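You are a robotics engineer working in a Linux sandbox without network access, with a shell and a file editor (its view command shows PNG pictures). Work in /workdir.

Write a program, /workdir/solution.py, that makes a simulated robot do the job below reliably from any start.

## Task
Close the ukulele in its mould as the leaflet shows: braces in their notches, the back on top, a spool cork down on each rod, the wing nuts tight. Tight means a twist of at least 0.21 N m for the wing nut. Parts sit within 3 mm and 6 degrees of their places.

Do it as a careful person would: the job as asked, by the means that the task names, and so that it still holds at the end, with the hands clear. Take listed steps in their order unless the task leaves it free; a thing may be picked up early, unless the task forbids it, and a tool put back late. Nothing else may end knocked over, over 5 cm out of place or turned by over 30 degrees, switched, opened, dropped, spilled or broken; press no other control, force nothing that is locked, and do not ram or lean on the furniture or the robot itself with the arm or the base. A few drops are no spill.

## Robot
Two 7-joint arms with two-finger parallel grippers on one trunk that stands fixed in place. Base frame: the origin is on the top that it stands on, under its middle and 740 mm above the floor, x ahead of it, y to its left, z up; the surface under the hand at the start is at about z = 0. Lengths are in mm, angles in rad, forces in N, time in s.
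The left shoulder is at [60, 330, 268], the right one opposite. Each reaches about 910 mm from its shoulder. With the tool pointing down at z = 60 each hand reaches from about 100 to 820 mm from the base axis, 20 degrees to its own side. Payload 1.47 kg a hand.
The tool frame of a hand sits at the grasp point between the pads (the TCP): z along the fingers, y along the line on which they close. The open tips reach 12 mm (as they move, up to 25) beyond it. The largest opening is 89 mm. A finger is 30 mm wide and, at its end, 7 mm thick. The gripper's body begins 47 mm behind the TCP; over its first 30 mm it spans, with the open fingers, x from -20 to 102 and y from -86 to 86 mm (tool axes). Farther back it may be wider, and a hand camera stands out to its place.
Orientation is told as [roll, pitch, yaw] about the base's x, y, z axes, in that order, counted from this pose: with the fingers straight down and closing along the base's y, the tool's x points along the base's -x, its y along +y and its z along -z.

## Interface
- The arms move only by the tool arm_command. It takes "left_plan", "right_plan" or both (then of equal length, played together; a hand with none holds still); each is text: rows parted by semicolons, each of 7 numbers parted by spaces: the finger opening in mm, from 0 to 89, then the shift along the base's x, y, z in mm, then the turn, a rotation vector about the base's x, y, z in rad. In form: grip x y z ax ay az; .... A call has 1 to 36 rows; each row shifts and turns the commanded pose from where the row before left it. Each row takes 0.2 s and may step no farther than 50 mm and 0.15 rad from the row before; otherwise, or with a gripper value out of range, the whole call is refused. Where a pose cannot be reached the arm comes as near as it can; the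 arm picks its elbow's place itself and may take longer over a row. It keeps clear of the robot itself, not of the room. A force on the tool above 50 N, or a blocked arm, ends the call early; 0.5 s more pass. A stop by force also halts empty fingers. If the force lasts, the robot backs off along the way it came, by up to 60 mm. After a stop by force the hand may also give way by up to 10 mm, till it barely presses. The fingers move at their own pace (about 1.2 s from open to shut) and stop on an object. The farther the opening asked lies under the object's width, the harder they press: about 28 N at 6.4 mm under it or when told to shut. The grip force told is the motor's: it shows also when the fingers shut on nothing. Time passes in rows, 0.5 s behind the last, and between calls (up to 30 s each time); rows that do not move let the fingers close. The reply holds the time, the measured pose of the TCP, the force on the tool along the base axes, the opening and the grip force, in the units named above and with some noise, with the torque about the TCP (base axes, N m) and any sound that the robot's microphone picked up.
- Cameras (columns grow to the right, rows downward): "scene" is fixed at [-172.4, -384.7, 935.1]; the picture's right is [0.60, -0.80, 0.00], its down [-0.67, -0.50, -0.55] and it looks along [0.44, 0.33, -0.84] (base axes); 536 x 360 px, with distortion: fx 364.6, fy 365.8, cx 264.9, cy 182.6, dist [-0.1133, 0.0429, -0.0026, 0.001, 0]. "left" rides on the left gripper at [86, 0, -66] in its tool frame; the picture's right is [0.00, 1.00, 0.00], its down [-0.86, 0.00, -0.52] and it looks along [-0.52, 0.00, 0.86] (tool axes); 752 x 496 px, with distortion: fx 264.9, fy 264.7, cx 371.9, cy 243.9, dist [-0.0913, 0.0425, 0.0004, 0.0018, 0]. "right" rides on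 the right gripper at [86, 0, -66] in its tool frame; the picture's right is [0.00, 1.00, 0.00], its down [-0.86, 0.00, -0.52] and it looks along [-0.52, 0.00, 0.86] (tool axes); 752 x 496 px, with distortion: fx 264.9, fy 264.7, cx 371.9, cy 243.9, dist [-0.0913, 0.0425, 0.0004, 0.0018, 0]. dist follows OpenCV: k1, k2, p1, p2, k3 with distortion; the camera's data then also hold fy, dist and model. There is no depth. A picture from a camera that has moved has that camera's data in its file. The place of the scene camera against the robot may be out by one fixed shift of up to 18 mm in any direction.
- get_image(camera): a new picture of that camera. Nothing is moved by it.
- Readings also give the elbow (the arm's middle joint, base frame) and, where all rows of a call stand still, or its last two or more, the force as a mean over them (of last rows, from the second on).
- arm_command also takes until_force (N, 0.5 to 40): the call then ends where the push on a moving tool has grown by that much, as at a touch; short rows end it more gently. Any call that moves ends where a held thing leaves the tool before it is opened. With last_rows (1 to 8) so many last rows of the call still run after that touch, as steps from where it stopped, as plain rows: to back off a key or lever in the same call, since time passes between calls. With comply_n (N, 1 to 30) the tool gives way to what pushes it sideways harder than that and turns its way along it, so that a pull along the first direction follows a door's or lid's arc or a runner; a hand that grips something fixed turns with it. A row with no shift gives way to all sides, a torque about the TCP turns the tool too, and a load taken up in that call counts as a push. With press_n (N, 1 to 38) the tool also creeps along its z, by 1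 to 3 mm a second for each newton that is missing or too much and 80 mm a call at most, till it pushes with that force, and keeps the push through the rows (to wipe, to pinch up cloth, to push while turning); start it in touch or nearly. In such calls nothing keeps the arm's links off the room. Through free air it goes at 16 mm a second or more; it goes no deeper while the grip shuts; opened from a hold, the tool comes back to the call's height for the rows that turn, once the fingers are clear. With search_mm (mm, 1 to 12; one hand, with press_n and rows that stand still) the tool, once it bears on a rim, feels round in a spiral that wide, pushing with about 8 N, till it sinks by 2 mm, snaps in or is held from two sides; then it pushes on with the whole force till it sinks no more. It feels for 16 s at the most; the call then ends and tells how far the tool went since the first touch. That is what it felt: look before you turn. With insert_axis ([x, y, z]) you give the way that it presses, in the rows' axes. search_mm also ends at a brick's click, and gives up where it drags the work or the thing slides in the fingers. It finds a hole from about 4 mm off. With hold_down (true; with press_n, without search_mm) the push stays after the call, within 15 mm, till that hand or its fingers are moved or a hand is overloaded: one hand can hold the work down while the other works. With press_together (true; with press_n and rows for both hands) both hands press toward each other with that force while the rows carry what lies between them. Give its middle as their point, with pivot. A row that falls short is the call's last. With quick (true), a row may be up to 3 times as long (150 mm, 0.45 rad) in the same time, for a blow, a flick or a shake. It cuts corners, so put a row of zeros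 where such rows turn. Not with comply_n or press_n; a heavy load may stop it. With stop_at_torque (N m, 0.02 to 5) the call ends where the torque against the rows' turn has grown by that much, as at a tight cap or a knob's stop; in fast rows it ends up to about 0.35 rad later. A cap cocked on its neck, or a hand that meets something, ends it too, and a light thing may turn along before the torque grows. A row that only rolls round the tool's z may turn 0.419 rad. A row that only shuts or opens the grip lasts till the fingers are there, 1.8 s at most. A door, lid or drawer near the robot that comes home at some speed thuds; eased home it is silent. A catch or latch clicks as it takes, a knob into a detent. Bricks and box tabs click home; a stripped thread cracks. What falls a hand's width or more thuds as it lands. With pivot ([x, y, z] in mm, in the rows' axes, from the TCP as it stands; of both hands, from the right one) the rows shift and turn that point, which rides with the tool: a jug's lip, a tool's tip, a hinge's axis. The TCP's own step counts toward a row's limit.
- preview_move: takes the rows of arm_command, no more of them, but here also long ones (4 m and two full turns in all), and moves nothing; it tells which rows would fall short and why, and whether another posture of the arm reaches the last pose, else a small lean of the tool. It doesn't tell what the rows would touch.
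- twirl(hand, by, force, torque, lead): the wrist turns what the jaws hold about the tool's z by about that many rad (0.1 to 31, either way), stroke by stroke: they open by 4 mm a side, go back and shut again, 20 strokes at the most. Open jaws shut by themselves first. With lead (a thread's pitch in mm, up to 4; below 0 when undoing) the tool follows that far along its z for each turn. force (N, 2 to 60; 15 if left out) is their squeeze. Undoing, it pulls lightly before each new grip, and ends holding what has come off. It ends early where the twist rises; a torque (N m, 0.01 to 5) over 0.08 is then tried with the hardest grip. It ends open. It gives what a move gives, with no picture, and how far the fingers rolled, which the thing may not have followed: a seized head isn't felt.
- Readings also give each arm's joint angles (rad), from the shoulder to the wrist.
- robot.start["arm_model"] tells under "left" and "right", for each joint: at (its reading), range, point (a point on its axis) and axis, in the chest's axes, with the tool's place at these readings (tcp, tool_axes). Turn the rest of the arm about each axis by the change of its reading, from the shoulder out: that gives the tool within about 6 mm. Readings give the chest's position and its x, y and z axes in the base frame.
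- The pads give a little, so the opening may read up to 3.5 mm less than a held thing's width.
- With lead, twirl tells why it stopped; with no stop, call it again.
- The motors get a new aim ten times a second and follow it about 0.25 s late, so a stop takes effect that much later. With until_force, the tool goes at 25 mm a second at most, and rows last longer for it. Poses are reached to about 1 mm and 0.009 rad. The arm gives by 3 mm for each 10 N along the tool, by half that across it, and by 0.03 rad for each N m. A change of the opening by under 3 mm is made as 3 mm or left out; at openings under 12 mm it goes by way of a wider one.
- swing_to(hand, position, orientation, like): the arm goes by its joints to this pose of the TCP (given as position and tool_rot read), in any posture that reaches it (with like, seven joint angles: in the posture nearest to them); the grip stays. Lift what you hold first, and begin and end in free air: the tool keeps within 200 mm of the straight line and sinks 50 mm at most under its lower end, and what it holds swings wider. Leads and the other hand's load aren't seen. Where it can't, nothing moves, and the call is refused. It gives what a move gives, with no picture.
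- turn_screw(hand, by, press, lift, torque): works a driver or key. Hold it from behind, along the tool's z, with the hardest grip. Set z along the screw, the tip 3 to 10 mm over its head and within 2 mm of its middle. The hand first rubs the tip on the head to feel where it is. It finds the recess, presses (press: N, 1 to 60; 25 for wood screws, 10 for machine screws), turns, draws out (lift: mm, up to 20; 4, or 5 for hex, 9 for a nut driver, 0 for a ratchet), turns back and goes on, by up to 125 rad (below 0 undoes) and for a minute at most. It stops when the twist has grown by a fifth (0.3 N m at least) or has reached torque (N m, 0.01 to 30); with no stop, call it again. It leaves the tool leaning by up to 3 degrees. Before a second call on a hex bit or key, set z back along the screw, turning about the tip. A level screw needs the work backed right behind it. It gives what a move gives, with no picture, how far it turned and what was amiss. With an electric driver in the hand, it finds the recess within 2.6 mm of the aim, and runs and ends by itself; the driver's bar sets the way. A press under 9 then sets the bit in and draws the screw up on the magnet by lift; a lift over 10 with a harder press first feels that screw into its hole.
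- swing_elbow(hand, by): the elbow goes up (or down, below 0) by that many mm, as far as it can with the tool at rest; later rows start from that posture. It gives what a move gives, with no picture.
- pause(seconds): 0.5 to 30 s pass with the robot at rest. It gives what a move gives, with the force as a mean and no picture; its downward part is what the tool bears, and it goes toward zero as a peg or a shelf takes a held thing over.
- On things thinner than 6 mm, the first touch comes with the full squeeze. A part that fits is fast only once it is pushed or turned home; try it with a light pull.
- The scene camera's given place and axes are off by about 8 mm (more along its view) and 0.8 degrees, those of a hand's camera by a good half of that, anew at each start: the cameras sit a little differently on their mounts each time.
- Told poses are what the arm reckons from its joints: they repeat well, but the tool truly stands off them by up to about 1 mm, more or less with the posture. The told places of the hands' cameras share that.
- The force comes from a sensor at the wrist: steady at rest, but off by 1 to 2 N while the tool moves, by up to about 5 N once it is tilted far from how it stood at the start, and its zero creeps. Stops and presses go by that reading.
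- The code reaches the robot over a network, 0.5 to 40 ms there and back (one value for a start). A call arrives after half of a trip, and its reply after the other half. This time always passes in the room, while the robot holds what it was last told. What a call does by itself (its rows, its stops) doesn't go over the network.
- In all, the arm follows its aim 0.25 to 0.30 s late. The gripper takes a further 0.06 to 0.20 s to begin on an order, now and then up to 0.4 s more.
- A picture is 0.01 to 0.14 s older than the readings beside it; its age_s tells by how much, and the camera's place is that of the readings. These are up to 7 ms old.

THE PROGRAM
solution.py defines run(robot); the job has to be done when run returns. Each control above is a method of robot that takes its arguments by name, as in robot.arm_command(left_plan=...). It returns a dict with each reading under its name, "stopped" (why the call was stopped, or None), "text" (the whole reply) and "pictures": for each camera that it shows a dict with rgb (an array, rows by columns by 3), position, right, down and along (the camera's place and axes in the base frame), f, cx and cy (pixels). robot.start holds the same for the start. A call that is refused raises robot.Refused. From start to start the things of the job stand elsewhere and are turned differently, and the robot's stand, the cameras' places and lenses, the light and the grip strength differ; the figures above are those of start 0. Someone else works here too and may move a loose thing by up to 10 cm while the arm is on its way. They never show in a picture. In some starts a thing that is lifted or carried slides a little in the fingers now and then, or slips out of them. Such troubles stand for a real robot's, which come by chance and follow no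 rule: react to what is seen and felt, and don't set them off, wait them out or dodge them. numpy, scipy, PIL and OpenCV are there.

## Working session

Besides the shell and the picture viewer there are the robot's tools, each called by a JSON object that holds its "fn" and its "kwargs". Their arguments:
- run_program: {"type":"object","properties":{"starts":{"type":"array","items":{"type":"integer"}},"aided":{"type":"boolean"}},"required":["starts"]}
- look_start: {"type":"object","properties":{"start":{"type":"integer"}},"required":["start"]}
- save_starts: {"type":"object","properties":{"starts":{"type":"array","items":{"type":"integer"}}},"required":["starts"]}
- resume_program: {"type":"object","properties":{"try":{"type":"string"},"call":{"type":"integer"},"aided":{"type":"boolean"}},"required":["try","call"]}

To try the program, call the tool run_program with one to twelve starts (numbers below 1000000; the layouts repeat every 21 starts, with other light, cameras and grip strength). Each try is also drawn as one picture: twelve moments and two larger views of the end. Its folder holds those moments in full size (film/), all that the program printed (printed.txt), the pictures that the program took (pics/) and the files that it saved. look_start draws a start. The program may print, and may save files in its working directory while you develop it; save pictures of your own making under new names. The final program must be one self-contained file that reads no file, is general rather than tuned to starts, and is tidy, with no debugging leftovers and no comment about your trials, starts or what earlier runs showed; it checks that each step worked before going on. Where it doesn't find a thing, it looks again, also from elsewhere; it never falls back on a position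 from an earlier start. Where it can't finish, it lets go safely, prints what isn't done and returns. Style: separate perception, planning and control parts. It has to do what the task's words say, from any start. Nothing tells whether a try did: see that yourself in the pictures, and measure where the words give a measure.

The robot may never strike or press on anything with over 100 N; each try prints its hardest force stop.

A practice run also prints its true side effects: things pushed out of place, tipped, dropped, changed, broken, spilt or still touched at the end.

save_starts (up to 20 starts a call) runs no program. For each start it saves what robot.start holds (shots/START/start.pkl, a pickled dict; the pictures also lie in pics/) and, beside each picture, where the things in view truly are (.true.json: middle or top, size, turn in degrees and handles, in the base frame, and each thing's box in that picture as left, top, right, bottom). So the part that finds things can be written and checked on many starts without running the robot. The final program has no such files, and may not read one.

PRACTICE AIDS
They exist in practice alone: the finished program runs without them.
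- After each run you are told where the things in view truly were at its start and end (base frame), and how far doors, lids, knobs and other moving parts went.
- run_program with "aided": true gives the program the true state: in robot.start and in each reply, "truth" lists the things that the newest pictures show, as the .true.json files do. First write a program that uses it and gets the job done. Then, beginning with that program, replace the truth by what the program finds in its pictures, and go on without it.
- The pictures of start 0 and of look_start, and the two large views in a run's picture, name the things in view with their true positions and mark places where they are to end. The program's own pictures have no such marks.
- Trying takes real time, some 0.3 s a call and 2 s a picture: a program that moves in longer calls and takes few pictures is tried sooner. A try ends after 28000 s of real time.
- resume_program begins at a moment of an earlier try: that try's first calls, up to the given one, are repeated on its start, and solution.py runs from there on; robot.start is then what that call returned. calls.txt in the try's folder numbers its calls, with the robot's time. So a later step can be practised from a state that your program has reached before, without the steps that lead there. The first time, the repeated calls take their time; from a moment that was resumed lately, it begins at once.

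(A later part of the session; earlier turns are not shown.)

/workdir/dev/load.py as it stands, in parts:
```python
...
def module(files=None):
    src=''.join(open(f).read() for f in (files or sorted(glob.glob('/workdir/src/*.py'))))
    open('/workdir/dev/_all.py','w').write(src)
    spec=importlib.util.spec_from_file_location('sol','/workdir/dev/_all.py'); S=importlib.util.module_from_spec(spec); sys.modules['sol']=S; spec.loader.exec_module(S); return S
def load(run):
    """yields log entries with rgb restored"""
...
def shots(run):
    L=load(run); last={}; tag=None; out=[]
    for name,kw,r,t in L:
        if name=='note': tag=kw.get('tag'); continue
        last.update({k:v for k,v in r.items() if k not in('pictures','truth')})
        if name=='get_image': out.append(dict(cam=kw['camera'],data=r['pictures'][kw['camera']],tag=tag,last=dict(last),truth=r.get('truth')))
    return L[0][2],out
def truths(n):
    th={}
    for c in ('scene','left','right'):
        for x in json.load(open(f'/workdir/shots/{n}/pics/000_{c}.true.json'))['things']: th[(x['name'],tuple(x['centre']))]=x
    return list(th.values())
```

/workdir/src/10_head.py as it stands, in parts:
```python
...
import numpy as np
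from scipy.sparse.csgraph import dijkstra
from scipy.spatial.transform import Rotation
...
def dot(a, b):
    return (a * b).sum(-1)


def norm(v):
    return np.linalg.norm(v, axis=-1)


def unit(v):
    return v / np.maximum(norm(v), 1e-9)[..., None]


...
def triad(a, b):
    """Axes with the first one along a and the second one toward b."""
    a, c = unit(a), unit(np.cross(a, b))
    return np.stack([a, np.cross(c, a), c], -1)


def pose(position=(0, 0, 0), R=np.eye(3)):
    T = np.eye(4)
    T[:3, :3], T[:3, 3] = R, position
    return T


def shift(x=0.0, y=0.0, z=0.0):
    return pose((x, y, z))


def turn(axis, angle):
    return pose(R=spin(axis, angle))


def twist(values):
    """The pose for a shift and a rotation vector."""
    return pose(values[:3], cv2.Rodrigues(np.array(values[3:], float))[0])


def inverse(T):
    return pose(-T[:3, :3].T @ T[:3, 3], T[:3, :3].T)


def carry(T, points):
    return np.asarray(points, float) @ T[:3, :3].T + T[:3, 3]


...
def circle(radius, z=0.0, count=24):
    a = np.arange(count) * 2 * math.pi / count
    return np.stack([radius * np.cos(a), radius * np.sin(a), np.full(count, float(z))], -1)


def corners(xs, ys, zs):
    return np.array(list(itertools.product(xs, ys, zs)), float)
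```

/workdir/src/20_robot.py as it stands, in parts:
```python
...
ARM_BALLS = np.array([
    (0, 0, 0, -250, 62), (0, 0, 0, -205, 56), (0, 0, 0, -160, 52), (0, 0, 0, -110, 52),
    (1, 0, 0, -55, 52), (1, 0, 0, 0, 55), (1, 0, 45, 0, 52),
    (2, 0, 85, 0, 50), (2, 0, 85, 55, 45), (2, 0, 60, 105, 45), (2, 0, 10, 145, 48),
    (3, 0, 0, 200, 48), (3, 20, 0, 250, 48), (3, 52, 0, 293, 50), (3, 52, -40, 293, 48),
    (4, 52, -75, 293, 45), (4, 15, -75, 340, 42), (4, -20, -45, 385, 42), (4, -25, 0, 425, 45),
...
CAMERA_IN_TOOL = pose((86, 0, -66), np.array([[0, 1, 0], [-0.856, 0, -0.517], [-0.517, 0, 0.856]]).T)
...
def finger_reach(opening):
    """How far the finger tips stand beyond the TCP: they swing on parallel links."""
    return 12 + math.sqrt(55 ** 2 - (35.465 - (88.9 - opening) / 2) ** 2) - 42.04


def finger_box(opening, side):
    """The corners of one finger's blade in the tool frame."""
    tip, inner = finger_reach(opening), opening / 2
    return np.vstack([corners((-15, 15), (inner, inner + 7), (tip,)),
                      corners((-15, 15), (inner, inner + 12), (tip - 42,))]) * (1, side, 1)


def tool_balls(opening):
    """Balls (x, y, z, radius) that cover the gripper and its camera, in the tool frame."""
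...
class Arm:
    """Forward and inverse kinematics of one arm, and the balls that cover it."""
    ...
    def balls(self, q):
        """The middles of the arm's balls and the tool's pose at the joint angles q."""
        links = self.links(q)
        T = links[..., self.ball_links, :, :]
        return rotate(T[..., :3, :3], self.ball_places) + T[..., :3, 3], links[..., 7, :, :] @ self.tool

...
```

View /workdir/v/a.png

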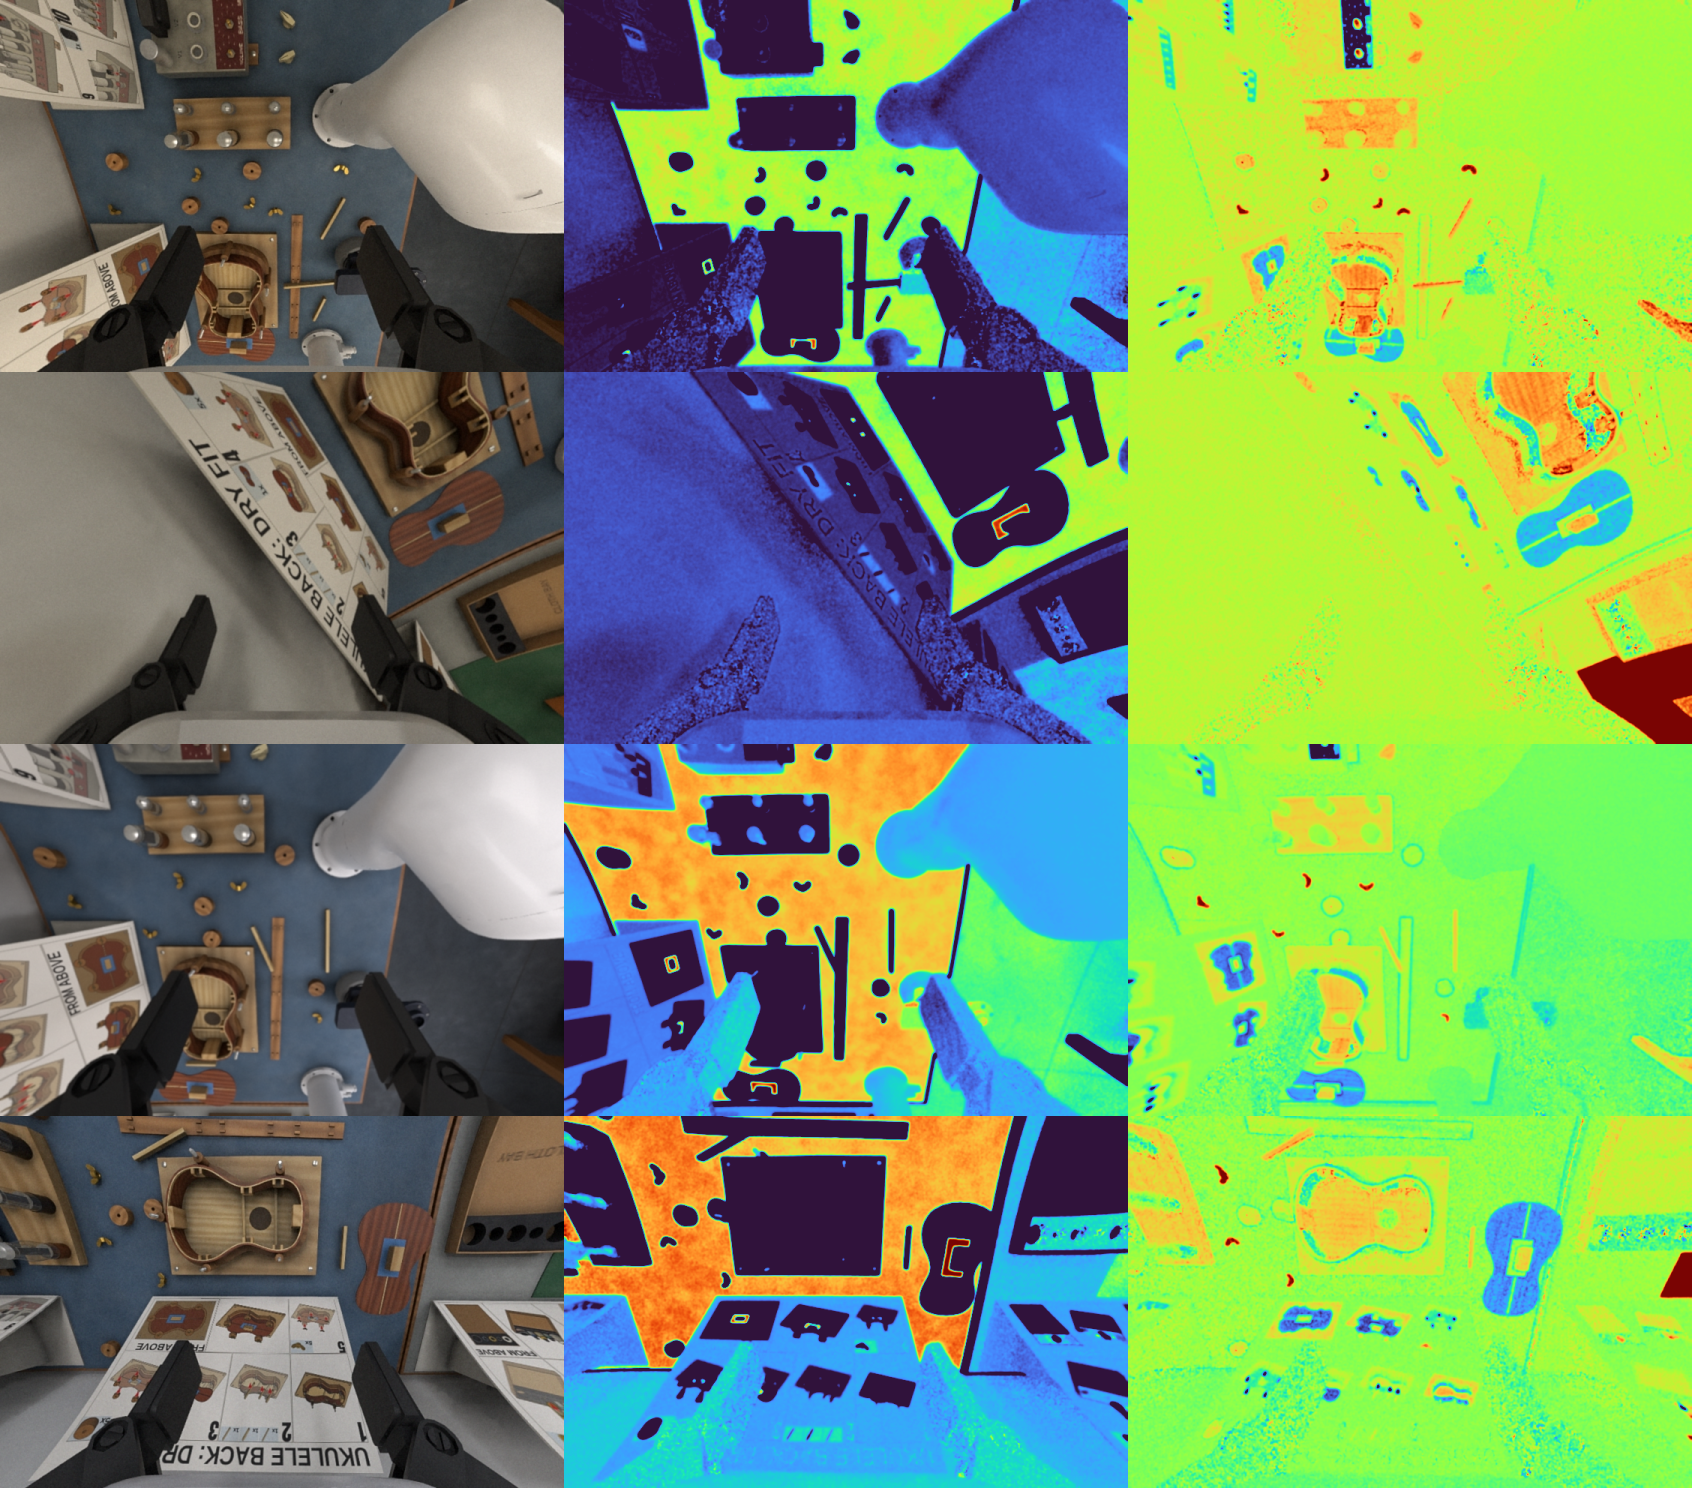

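```bash
cd /workdir; sed -i 's/^from scipy.sparse.csgraph import dijkstra/from scipy.interpolate import CubicSpline\nfrom scipy.ndimage import gaussian_filter1d\nfrom scipy.sparse.csgraph import dijkstra/' src/10_head.py
cat > src/30_things.py <<'E'
# ======================================================================================
# Models: the mould and the parts
# ======================================================================================

# Weights on the logarithms of red, green and blue.
WARM = np.array([1.0, 0.0, -1.0])
YELLOW = np.array([-0.7, 2.8, -2.1])
RED = np.array([2.0, -2.0, 0.0])
BRIGHT = np.array([0.0, 1.0, 0.0])


@dataclass
class Shape:
    """What a thing shows: convex solids, and closed flat lines (clockwise from above), each with
    the tint in which its inside stands out. Covers are solids that only hide the others."""
    solids: list
    tint: np.ndarray
    lines: list = field(default_factory=list)
    covers: list = field(default_factory=list)


def body_line(outward, z):
    """The ukulele's outline, so far outside its lining; y points to the neck."""
    degrees = [0, 12, 22, 30, 38, 46, 54, 62, 70, 78, 88, 100, 112, 122, 132, 142, 154, 166, 180]
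    radii = [116.8, 117.1, 115.6, 109.3, 95.7, 75.6, 59.7, 52.4, 49.2, 48.4, 50.1, 56.7, 72.0, 88.7, 102.7,
             112.7, 117.1, 117.1, 116.8]
    a = np.arange(-180, 180, 3.0)
    radius = CubicSpline(degrees, radii, bc_type='clamped')(abs(a))
    line = np.stack([radius * np.sin(np.radians(a)), radius * np.cos(np.radians(a)), np.full(len(a), z)], -1)
    return line + outward * np.cross(Z, unit(np.roll(line, -1, 0) - np.roll(line, 1, 0)))


def cylinder(radius, low, high):
    return np.vstack([circle(radius, low), circle(radius, high)])


def wing(side):
    profile = [(6.5, 1.8), (10.7, 3.3), (16.3, 10), (16.3, 15), (12.8, 16.8), (8.8, 15), (5.5, 8.5)]
    return np.array([(side * x, y, z) for x, z in profile for y in (-1.3, 1.3)])


BOARD_TOP, RIM, ROD_TIP = 14.0, 69.5, 97.0
BOARD = corners((-112, 112), (-155, 155), (0, BOARD_TOP))
RODS = np.array([(72.3, 78.3), (-72.3, 78.3), (90.7, -55.3), (-90.7, -55.3), (0, -131.2)])
MOULD = Shape([BOARD], WARM,
              [(body_line(0, RIM), BRIGHT), (circle(22, 16)[::-1] + (0, 41, 0), -BRIGHT)],
              [np.vstack([body_line(3, BOARD_TOP), body_line(3, RIM)])])


E
cat > src/40_picture.py <<'E'
# ======================================================================================
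# Perception: pictures, and fitting shapes to them
# ======================================================================================

@dataclass
class Camera:
    """What has been learnt about one hand's camera."""
    correction: np.ndarray = field(default_factory=lambda: np.eye(4))
    mat_colours: list = field(default_factory=list)


class Picture:
    """One picture of a hand's camera, with what the robot itself hides in it."""

    def __init__(self, data, camera, opening, robot_balls):
        self.camera = camera
        axes = Rotation.from_matrix(np.array([data['right'], data['down'], data['along']]).T)
        self.told_pose = pose(data['position'], axes.as_matrix())
        self.focus = np.array([data['f'], data.get('fy', data['f'])])
        self.middle = np.array([data['cx'], data['cy']])
        self.distortion = data.get('dist', np.zeros(5))
        self.log = np.log(cv2.GaussianBlur(data['rgb'].astype(np.float32), (0, 0), 0.6) + 12)
        self.size = np.array(self.log.shape[1::-1])
        self.clear = self.not_hidden(opening, robot_balls)

    @property
    def pose(self):
        return self.told_pose @ self.camera.correction

    def pixels(self, points):
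        """Where points of the camera's frame show; far outside the picture if they can't."""
        k1, k2, p1, p2, k3 = self.distortion
        n = points[..., :2] / np.maximum(points[..., 2:], 1.0)
        r2 = dot(n, n)[..., None]
        n, r2 = n * np.sqrt(np.minimum(1, 4 / (r2 + 1e-9))), np.minimum(r2, 4)
        skew = np.array([p2, p1])
        n = n * (1 + r2 * (k1 + r2 * (k2 + r2 * k3)) + 2 * dot(n, skew)[..., None]) + r2 * skew
        return self.middle + self.focus * n

    def project(self, points):
        return self.pixels(carry(inverse(self.pose), points))

    def not_hidden(self, opening, robot_balls):
        clear = np.ones(self.log.shape[:2], np.uint8)
        clear[int(self.middle[1] + 0.76 * self.focus[1]):] = 0
        tip, from_tool = finger_reach(opening), inverse(CAMERA_IN_TOOL @ self.camera.correction)
        for side in (1, -1):
            link = np.vstack([corners((-17, 17), (opening / 2 - 2, opening / 2 + 16), (tip - 36,)),
                              corners((-17, 17), (10, opening / 2 + 50), (tip - 72,))]) * (1, side, 1)
            for solid in (finger_box(opening, side), link):
                paint(clear, self.pixels(carry(from_tool, solid)), 0)
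        for ball in robot_balls:
            middle = carry(inverse(self.pose), ball[:3])
            if middle[2] > ball[3]:
                paint(clear, self.pixels(middle + circle(ball[3] + 4) @ triad(middle, X)[:, ::-1].T), 0)
        return cv2.erode(clear, np.ones((5, 5), np.uint8), borderValue=0)

    def sample(self, image, pixels, outside=cv2.BORDER_REPLICATE):
        pixels = np.asarray(pixels, np.float32)
        values = cv2.remap(image, pixels if pixels.ndim == 3 else pixels[None], None, cv2.INTER_LINEAR,
                           borderMode=outside)
        return values if pixels.ndim == 3 else values[0]

    def shows(self, pixels):
        return self.sample(self.clear, pixels, cv2.BORDER_CONSTANT) > 0


def paint(image, pixels, value):
    """Fills the convex hull of some pixels."""
    cv2.fillConvexPoly(image, cv2.convexHull(np.rint(pixels * 16).astype(np.int32)), value, shift=4)


def within(hull, pixels):
    """Whether pixels lie in a convex polygon."""
    sides, offsets = np.roll(hull, -1, 0) - hull, pixels[:, None] - hull
    return (sides[:, 0] * offsets[..., 1] - sides[:, 1] * offsets[..., 0] >= 0).all(1)


def edge_points(shape, picture, T, spacing=2.5):
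    """Points on the edges that a shape shows, at pose T in the camera's frame.

    Gives their places on the shape, their pixels, the outward directions there, and their tints."""
    def pixels_of(points):
        return picture.pixels(carry(T, points))

    rings = []
    for solid in shape.solids + shape.covers:
        points = carry(T, solid)
        flat = 100 * points[:, :2] / np.maximum(points[:, 2:], 1.0)
        rings.append(solid[cv2.convexHull(flat.astype(np.float32), returnPoints=False)[:, 0]])
    found = []
    for i, (ring, tint) in enumerate([(ring, shape.tint) for ring in rings[:len(shape.solids)]] + shape.lines):
        ring = np.vstack([ring, ring[:1]])
        run = np.r_[0, np.cumsum(norm(np.diff(pixels_of(ring), axis=0)) + 1e-6)]
        at = np.linspace(0, run[-1], int(np.clip(run[-1] / spacing, 8, 200)), endpoint=False) + 0.5
        points, before, after = (np.stack([np.interp(at + d, run, ring[:, k], period=run[-1]) for k in range(3)], -1)
                                 for d in (0, -1, 1))
        pixels, along = pixels_of(points), unit(pixels_of(after) - pixels_of(before))
        outward = along[:, ::-1] * (1, -1)
        keep = picture.shows(pixels)
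        for j, other in enumerate(rings):
            if i < len(shape.solids) and j != i:
                keep &= ~within(pixels_of(other), pixels + outward)
        found.append((points[keep], pixels[keep], outward[keep], np.tile(tint, (keep.sum(), 1))))
    return [np.concatenate(column) for column in zip(*found)]


def edge_offsets(picture, pixels, outward, tints, reach):
    """How far outward of each pixel the tint falls off, and how steeply."""
    steps = np.arange(-reach - 2, reach + 2.1, 0.5)
    line = pixels[:, None] + outward[:, None] * steps[:, None]
    along = (outward[:, ::-1] * (1, -1))[:, None]
    profile = sum(dot(picture.sample(picture.log, line + k * along), tints[:, None]) for k in (-1, 0, 1)) / 3
    fall = -2 * gaussian_filter1d(profile, 1.2, order=1, mode='nearest')
    inner = fall[:, 1:-1]
    peaks = (inner >= fall[:, :-2]) & (inner > fall[:, 2:]) & picture.shows(line)[:, 1:-1] & (abs(steps[1:-1]) <= reach)
    merit = peaks * np.sqrt(inner.clip(0)) / (1 + (steps[1:-1] / reach) ** 2)
    rows, best = np.arange(len(pixels)), merit.argmax(1) + 1
    a, b, c = fall[rows, best - 1], fall[rows, best], fall[rows, best + 1]
    return steps[best] + 0.25 * (c - a) / np.maximum(2 * b - a - c, 1e-6), b * (merit.max(1) > 0)


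def fit(shape, pictures, locate, spread, reaches=(8, 5, 3, 2, 2)):
    """Finds the values for which the shape's edges lie on those in the pictures.

    locate(values, picture) is the shape's pose in that camera's frame; the values are expected
    around zero with the given spread. Gives them and the share of the edges that was found."""
    spread = np.array(spread, float)
    values, share = np.zeros(len(spread)), 0.0
    for reach in reaches:
        slopes, misses, weights = [], [], []
        for picture in pictures:
            points, pixels, outward, tints = edge_points(shape, picture, locate(values, picture))
            if len(points) < 4:
                continue
            offset, steepness = edge_offsets(picture, pixels, outward, tints, reach)
            moved = [picture.pixels(carry(locate(values + step, picture), points)) for step in np.diag(spread) / 100]
            slopes.append(100 * dot(np.array(moved) - pixels, outward).T)
            misses.append(offset)
            weights.append(np.clip((steepness - 0.03) / 0.08, 0, 1))
        if not slopes:
            return values, 0.0
        J, miss, weight = np.vstack(slopes), np.concatenate(misses), np.concatenate(weights)
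        step = np.zeros(len(spread))
        for _ in range(5):
            w = 2 * weight / (1 + ((miss - J @ step) / (0.4 * reach)) ** 2) ** 2
            step = np.linalg.solve(J.T @ (J * w[:, None]) + np.eye(len(spread)), J.T @ (w * miss) - values / spread)
        values = values + step * spread
        share = float(np.mean((weight > 0.3) & (abs(miss - J @ step) < 1.1)))
    return values, share


E
cat >> dev/load.py <<'E'
def pictures(S,run,cams=None):
    st,sh=shots(run); cams=cams or {h:S.Camera() for h in('left','right')}
    arms={h:S.Arm(st['arm_model'][h],S.pose((0,0,268)),h=='left') for h in cams}; out=[]
    for s in sh:
        if s['cam']=='scene': continue
        b=[S.CAMERA_POST]
        for h in arms:
            m,T=arms[h].balls(np.array(s['last'][h+'_joint angles'])); B=np.c_[m,S.ARM_BALLS[:,4]]
            if h==s['cam']: b.append(B[arms[h].ball_links<5])
            else: t=S.tool_balls(s['last'][h+'_opening']); b+=[B,np.c_[S.carry(T,t[:,:3]),t[:,3]]]
        p=S.Picture(s['data'],cams[s['cam']],s['last'][s['cam']+'_opening'],np.vstack(b)); p.s=s; out.append(p)
    return cams,out
def overlay(S,p,items,sc=2):
    im=p.s['data']['rgb'][...,::-1].copy(); im[p.clear==0]//=2; im=cv2.resize(im,None,fx=sc,fy=sc,interpolation=cv2.INTER_CUBIC)
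    for shape,T in items:
        pts,px,out,ti=S.edge_points(shape,p,S.inverse(p.pose)@T)
        if not len(pts): continue
        off,st=S.edge_offsets(p,px,out,ti,2)
        for a,o,s in zip(px,off,st): cv2.circle(im,tuple(np.rint((a+.5)*sc-.5).astype(int).tolist()),1 if sc>3 else 0,(0,255,0) if abs(o)<1.1 and s>.054 else (255,0,255),-1)
    return im
E
cat > dev/c3.py <<'E'
import sys,time; sys.path.insert(0,'dev')
from load import *
S=module()
for run,c in (('009_start0',(308,90)),('009_start8',(358,40)),('009_start19',(358,140)),('009_start14',(358,490))):
    cams,P=pictures(S,run)
    for h in cams:
        Q=[p for p in P if p.s['cam']==h]
        if not Q: continue
        M=S.shift(*c); t=time.time()
        loc=lambda v,p:S.inverse(p.told_pose@S.twist(v[3:]))@M@S.shift(v[0],v[1])@S.turn(S.Z,v[2])
        v,share=S.fit(S.MOULD,Q,loc,[10,10,.1,4,4,6,.01,.01,.01],(14,10,6,4,3,2,2))
        print(run,h,v[:2]+c,round(np.degrees(v[2]),2),v[3:6],v[6:]*1000,round(share,2),round(time.time()-t,2))
        cams[h].correction=S.twist(v[3:]); M=M@S.shift(v[0],v[1])@S.turn(S.Z,v[2])
        o=[]
        for p in Q:
            if p.s['tag']=='calib':
                w,sh=S.fit(S.MOULD,[p],lambda v,p:S.inverse(p.pose)@M@S.shift(*v[:3])@S.turn(S.Z,v[3]),[2,2,2,.02],(3,2,2)); print('    ',w[:3],round(np.degrees(w[3]),2),round(sh,2))
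        if run=='009_start8' and h=='left': cv2.imwrite('v/a.png',overlay(S,Q[-3],[(S.MOULD,M)]))
E
python3 dev/c3.py
```

```text
009_start0 left [308.66  90.57] -0.09 [-2.2  -1.74 -5.32] [-2.52 -3.13  3.42] 0.78 0.35
     [ 0.08  0.08 -0.14] 0.01 0.89
     [-0.01  0.05  0.07] -0.0 0.91
     [-0.09 -0.21  0.22] -0.07 0.91
     [ 0.12  0.   -0.09] 0.03 0.89
009_start0 right [308.26  90.28] 0.01 [ 0.08 -1.62  5.93] [-6.07 -3.22  4.18] 0.77 0.28
     [-0.    0.   -0.15] -0.05 0.92
     [ 0.06 -0.13  0.1 ] -0.04 0.93
     [0.03 0.08 0.22] -0.03 0.91
     [0.   0.12 0.17] 0.02 0.92
009_start8 left [358.23  40.1 ] -0.0 [ 1.94 -0.88  2.5 ] [-6.29 -2.9  -6.01] 0.9 0.31
     [ 0.01  0.07 -0.1 ] 0.02 0.95
     [ 0.02 -0.78  0.2 ] -0.02 0.98
     [-0.06 -0.   -0.05] -0.01 0.93
     [-0.02 -0.01  0.02] 0.0 0.94
009_start8 right [357.05  41.42] -0.17 [ 1.28 -1.82 10.09] [-2.28  2.49 -4.33] 0.83 0.24
     [ 0.05  0.14 -0.27] 0.02 0.93
     [-0.06 -0.39  0.5 ] -0.04 0.9
     [-0.03 -0.08  0.27] -0.07 0.9
     [-0.07  0.12 -0.46] -0.03 0.92
009_start19 left [358.34 139.65] 0.03 [ 4.39  3.31 -3.75] [6.51 4.24 1.26] 0.86 0.32
     [-0.12  0.2   0.16] 0.08 0.96
     [-0.16 -0.35  0.4 ] -0.01 0.93
     [-0.02 -0.16  0.57] 0.0 0.94
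     [ 0.11 -0.02  0.23] 0.0 0.96
009_start19 right [357.61 139.45] -0.06 [1.5  0.78 2.45] [-3.25 -8.39  0.47] 0.88 0.24
     [-0.01  0.4  -0.19] 0.01 0.95
     [0.02 0.14 0.15] -0.01 0.91
     [-0.13  0.01 -0.05] -0.04 0.93
     [0.05 0.05 0.16] -0.01 0.94
009_start14 left [357.83 489.59] -0.01 [-4.88  1.21  3.2 ] [-2.84 10.22 -9.74] 0.83 0.49
     [-0.08  0.   -0.23] 0.04 0.93
     [ 0.03 -0.34  0.64] -0.01 0.95
     [ 0.09 -0.21  0.31] -0.04 0.91
     [ 0.08 -0.03  0.18] 0.03 0.94
```

View /workdir/v/a.png

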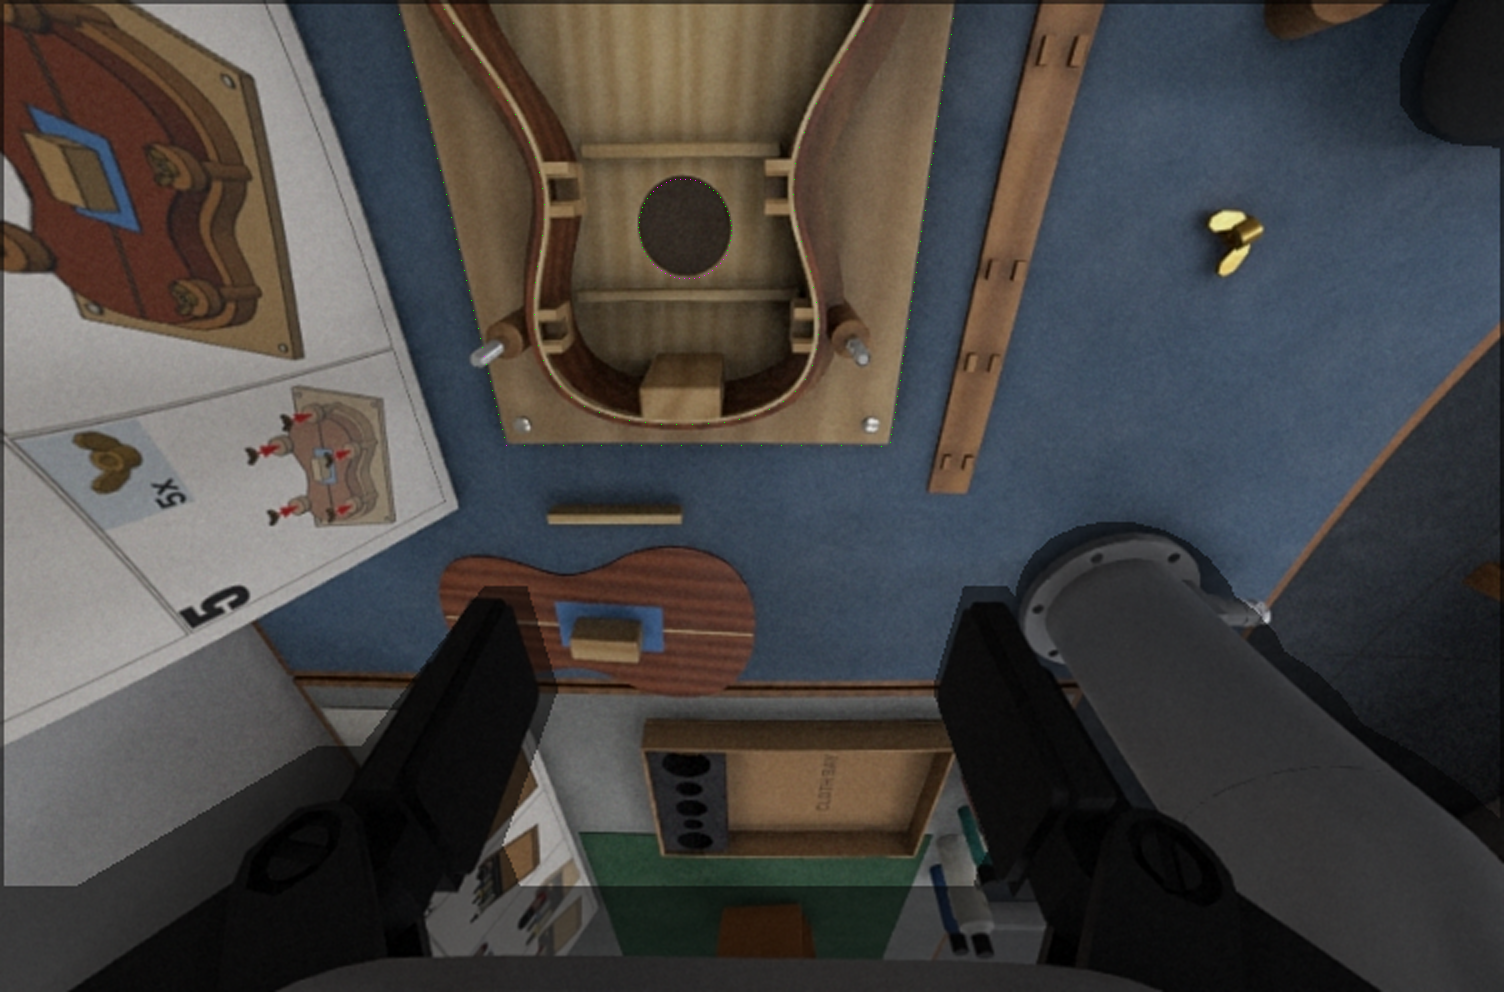

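```bash
cd /workdir
cat > dev/c4.py <<'E'
import sys,time; sys.path.insert(0,'dev')
from load import *
import matplotlib; matplotlib.use('Agg')
E
python3 dev/c4.py 2>&1 | tail -1
cat > dev/c4.py <<'E'
import sys,time; sys.path.insert(0,'dev')
from load import *
S=module()
def calibrated(run,c):
    cams,P=pictures(S,run)
    for h in cams:
        Q=[p for p in P if p.s['cam']==h]
        if not Q: continue
        M=S.shift(*c)
        v,share=S.fit(S.MOULD,Q,lambda v,p:S.inverse(p.told_pose@S.twist(v[3:]))@M@S.shift(v[0],v[1])@S.turn(S.Z,v[2]),[10,10,.1,4,4,6,.01,.01,.01],(14,10,6,4,3,2,2))
        cams[h].correction=S.twist(v[3:])
    return pictures(S,run,cams)
if __name__=='__main__':
  for n,c in ((0,(308,90)),(8,(358,40)),(19,(358,140)),(14,(358,490))):
    cams,P=calibrated(f'009_start{n}',c); T=truths(n); st={}
    for h in cams:
        Q=[p for p in P if p.s['cam']==h]
        if not Q: continue
        L=np.concatenate([p.log[::4,::4][p.clear[::4,::4]>0] for p in Q]); u=L[:,2]-L[:,0]; hh=S.gaussian_filter1d(np.histogram(u,np.arange(-.5,1,.01))[0].astype(float),2)
        k=[i for i in range(1,len(hh)-1) if hh[i]>hh[i-1] and hh[i]>=hh[i+1] and hh[i]>.008*len(u)][-1]; mat=np.median(L[abs(u-(k*.01-.495))<.04],0)
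        for p in Q:
            pts=[]
            for t in T:
                a=np.radians(t['yaw']); ex=np.array([np.cos(a),np.sin(a),0]); ey=np.array([-np.sin(a),np.cos(a),0]); cc=np.array(t['centre'],float)
                if 'brace' in t['name'] and t['size'][0]<15: pts+=[('brace',cc+ey*k+[0,0,t['size'][2]/2-1]) for k in(-20,20)]
                if 'spool' in t['name']: pts+=[('spool',cc+ey*k+[0,0,9]) for k in(-11,11)]
                if t['name']=='wing nut': pts+=[('nut',cc+ex*k-ey*2) for k in(-11,11)]
                if t['name']=='ukulele back': pts+=[('back',cc+ex*70+ey*k-[0,0,10]) for k in(-30,30)]
                if 'knob' in t['name']: pts+=[('knob',cc)]
            pts+=[('board',np.array([c[0]+a,c[1]+b,14])) for a in(-100,100) for b in(-120,125)]+[('rest',np.array([c[0]-160,c[1]+b,4])) for b in(-100,100)]
            for name,x in pts:
                px=p.project(x[None])
                if p.shows(px)[0] and np.linalg.norm(x-p.pose[:3,3])<560:
                    d=p.sample(p.log,px)[0]-mat; st.setdefault(name,[]).append((d[0]-d[2],d[1]-(d[0]+d[2])/2,d[1]))
    print(n,np.exp(mat)-12)
    for k,v in sorted(st.items()): print('   ',k,len(v),np.percentile(v,[15,50,85],axis=0).T.round(2).tolist())
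E
python3 dev/c4.py
```

```text
ModuleNotFoundError: No module named 'matplotlib'
0 [69.62 79.96 86.02]
    back 23 [[0.86, 0.92, 0.97], [-0.12, -0.11, -0.1], [-0.12, -0.06, 0.05]]
    board 52 [[0.74, 0.77, 0.81], [0.03, 0.04, 0.05], [0.21, 0.33, 0.5]]
    brace 44 [[0.59, 0.68, 0.74], [0.04, 0.06, 0.07], [0.54, 0.66, 0.73]]
    nut 86 [[0.86, 1.13, 1.24], [0.1, 0.19, 0.23], [0.11, 0.22, 0.62]]
    rest 19 [[0.86, 0.95, 0.98], [-0.01, 0.02, 0.03], [0.16, 0.24, 0.29]]
    spool 93 [[0.9, 0.99, 1.03], [0.01, 0.03, 0.04], [0.05, 0.2, 0.27]]
8 [64.49 77.27 92.05]
    back 26 [[0.9, 0.97, 1.03], [-0.12, -0.11, -0.1], [-0.19, -0.15, -0.04]]
    board 47 [[0.74, 0.76, 0.79], [0.03, 0.04, 0.04], [0.26, 0.37, 0.49]]
    brace 55 [[0.66, 0.7, 0.77], [0.05, 0.06, 0.08], [0.5, 0.57, 0.63]]
    nut 79 [[0.78, 1.01, 1.14], [0.09, 0.16, 0.2], [0.01, 0.18, 0.81]]
    rest 18 [[0.84, 0.88, 0.93], [-0.02, 0.01, 0.04], [0.09, 0.16, 0.24]]
    spool 72 [[0.92, 0.97, 1.01], [0.01, 0.02, 0.04], [0.07, 0.15, 0.28]]
19 [66.73 79.72 93.12]
    back 22 [[0.9, 0.98, 1.05], [-0.13, -0.12, -0.11], [-0.15, -0.1, -0.01]]
    board 49 [[0.74, 0.77, 0.81], [0.03, 0.05, 0.05], [0.25, 0.37, 0.47]]
    brace 61 [[0.63, 0.7, 0.75], [0.04, 0.06, 0.07], [0.51, 0.6, 0.66]]
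    nut 88 [[0.98, 1.1, 1.22], [0.15, 0.19, 0.22], [0.05, 0.2, 0.5]]
    rest 18 [[0.84, 0.92, 0.99], [-0.01, 0.02, 0.05], [0.2, 0.24, 0.35]]
    spool 79 [[0.9, 1.0, 1.06], [0.01, 0.03, 0.04], [-0.01, 0.13, 0.31]]
14 [72.32 86.75 99.17]
    back 20 [[0.9, 0.98, 1.04], [-0.12, -0.11, -0.11], [-0.08, 0.0, 0.1]]
    board 42 [[0.73, 0.77, 0.8], [0.04, 0.04, 0.05], [0.16, 0.32, 0.5]]
    brace 43 [[0.02, 0.62, 0.73], [-0.0, 0.04, 0.06], [-0.11, 0.61, 0.68]]
    nut 87 [[1.14, 1.21, 1.29], [0.19, 0.21, 0.24], [0.02, 0.13, 0.35]]
    rest 16 [[0.86, 0.96, 0.99], [-0.01, 0.01, 0.04], [0.17, 0.22, 0.25]]
    spool 67 [[0.9, 0.99, 1.03], [0.01, 0.03, 0.04], [-0.0, 0.13, 0.22]]
```

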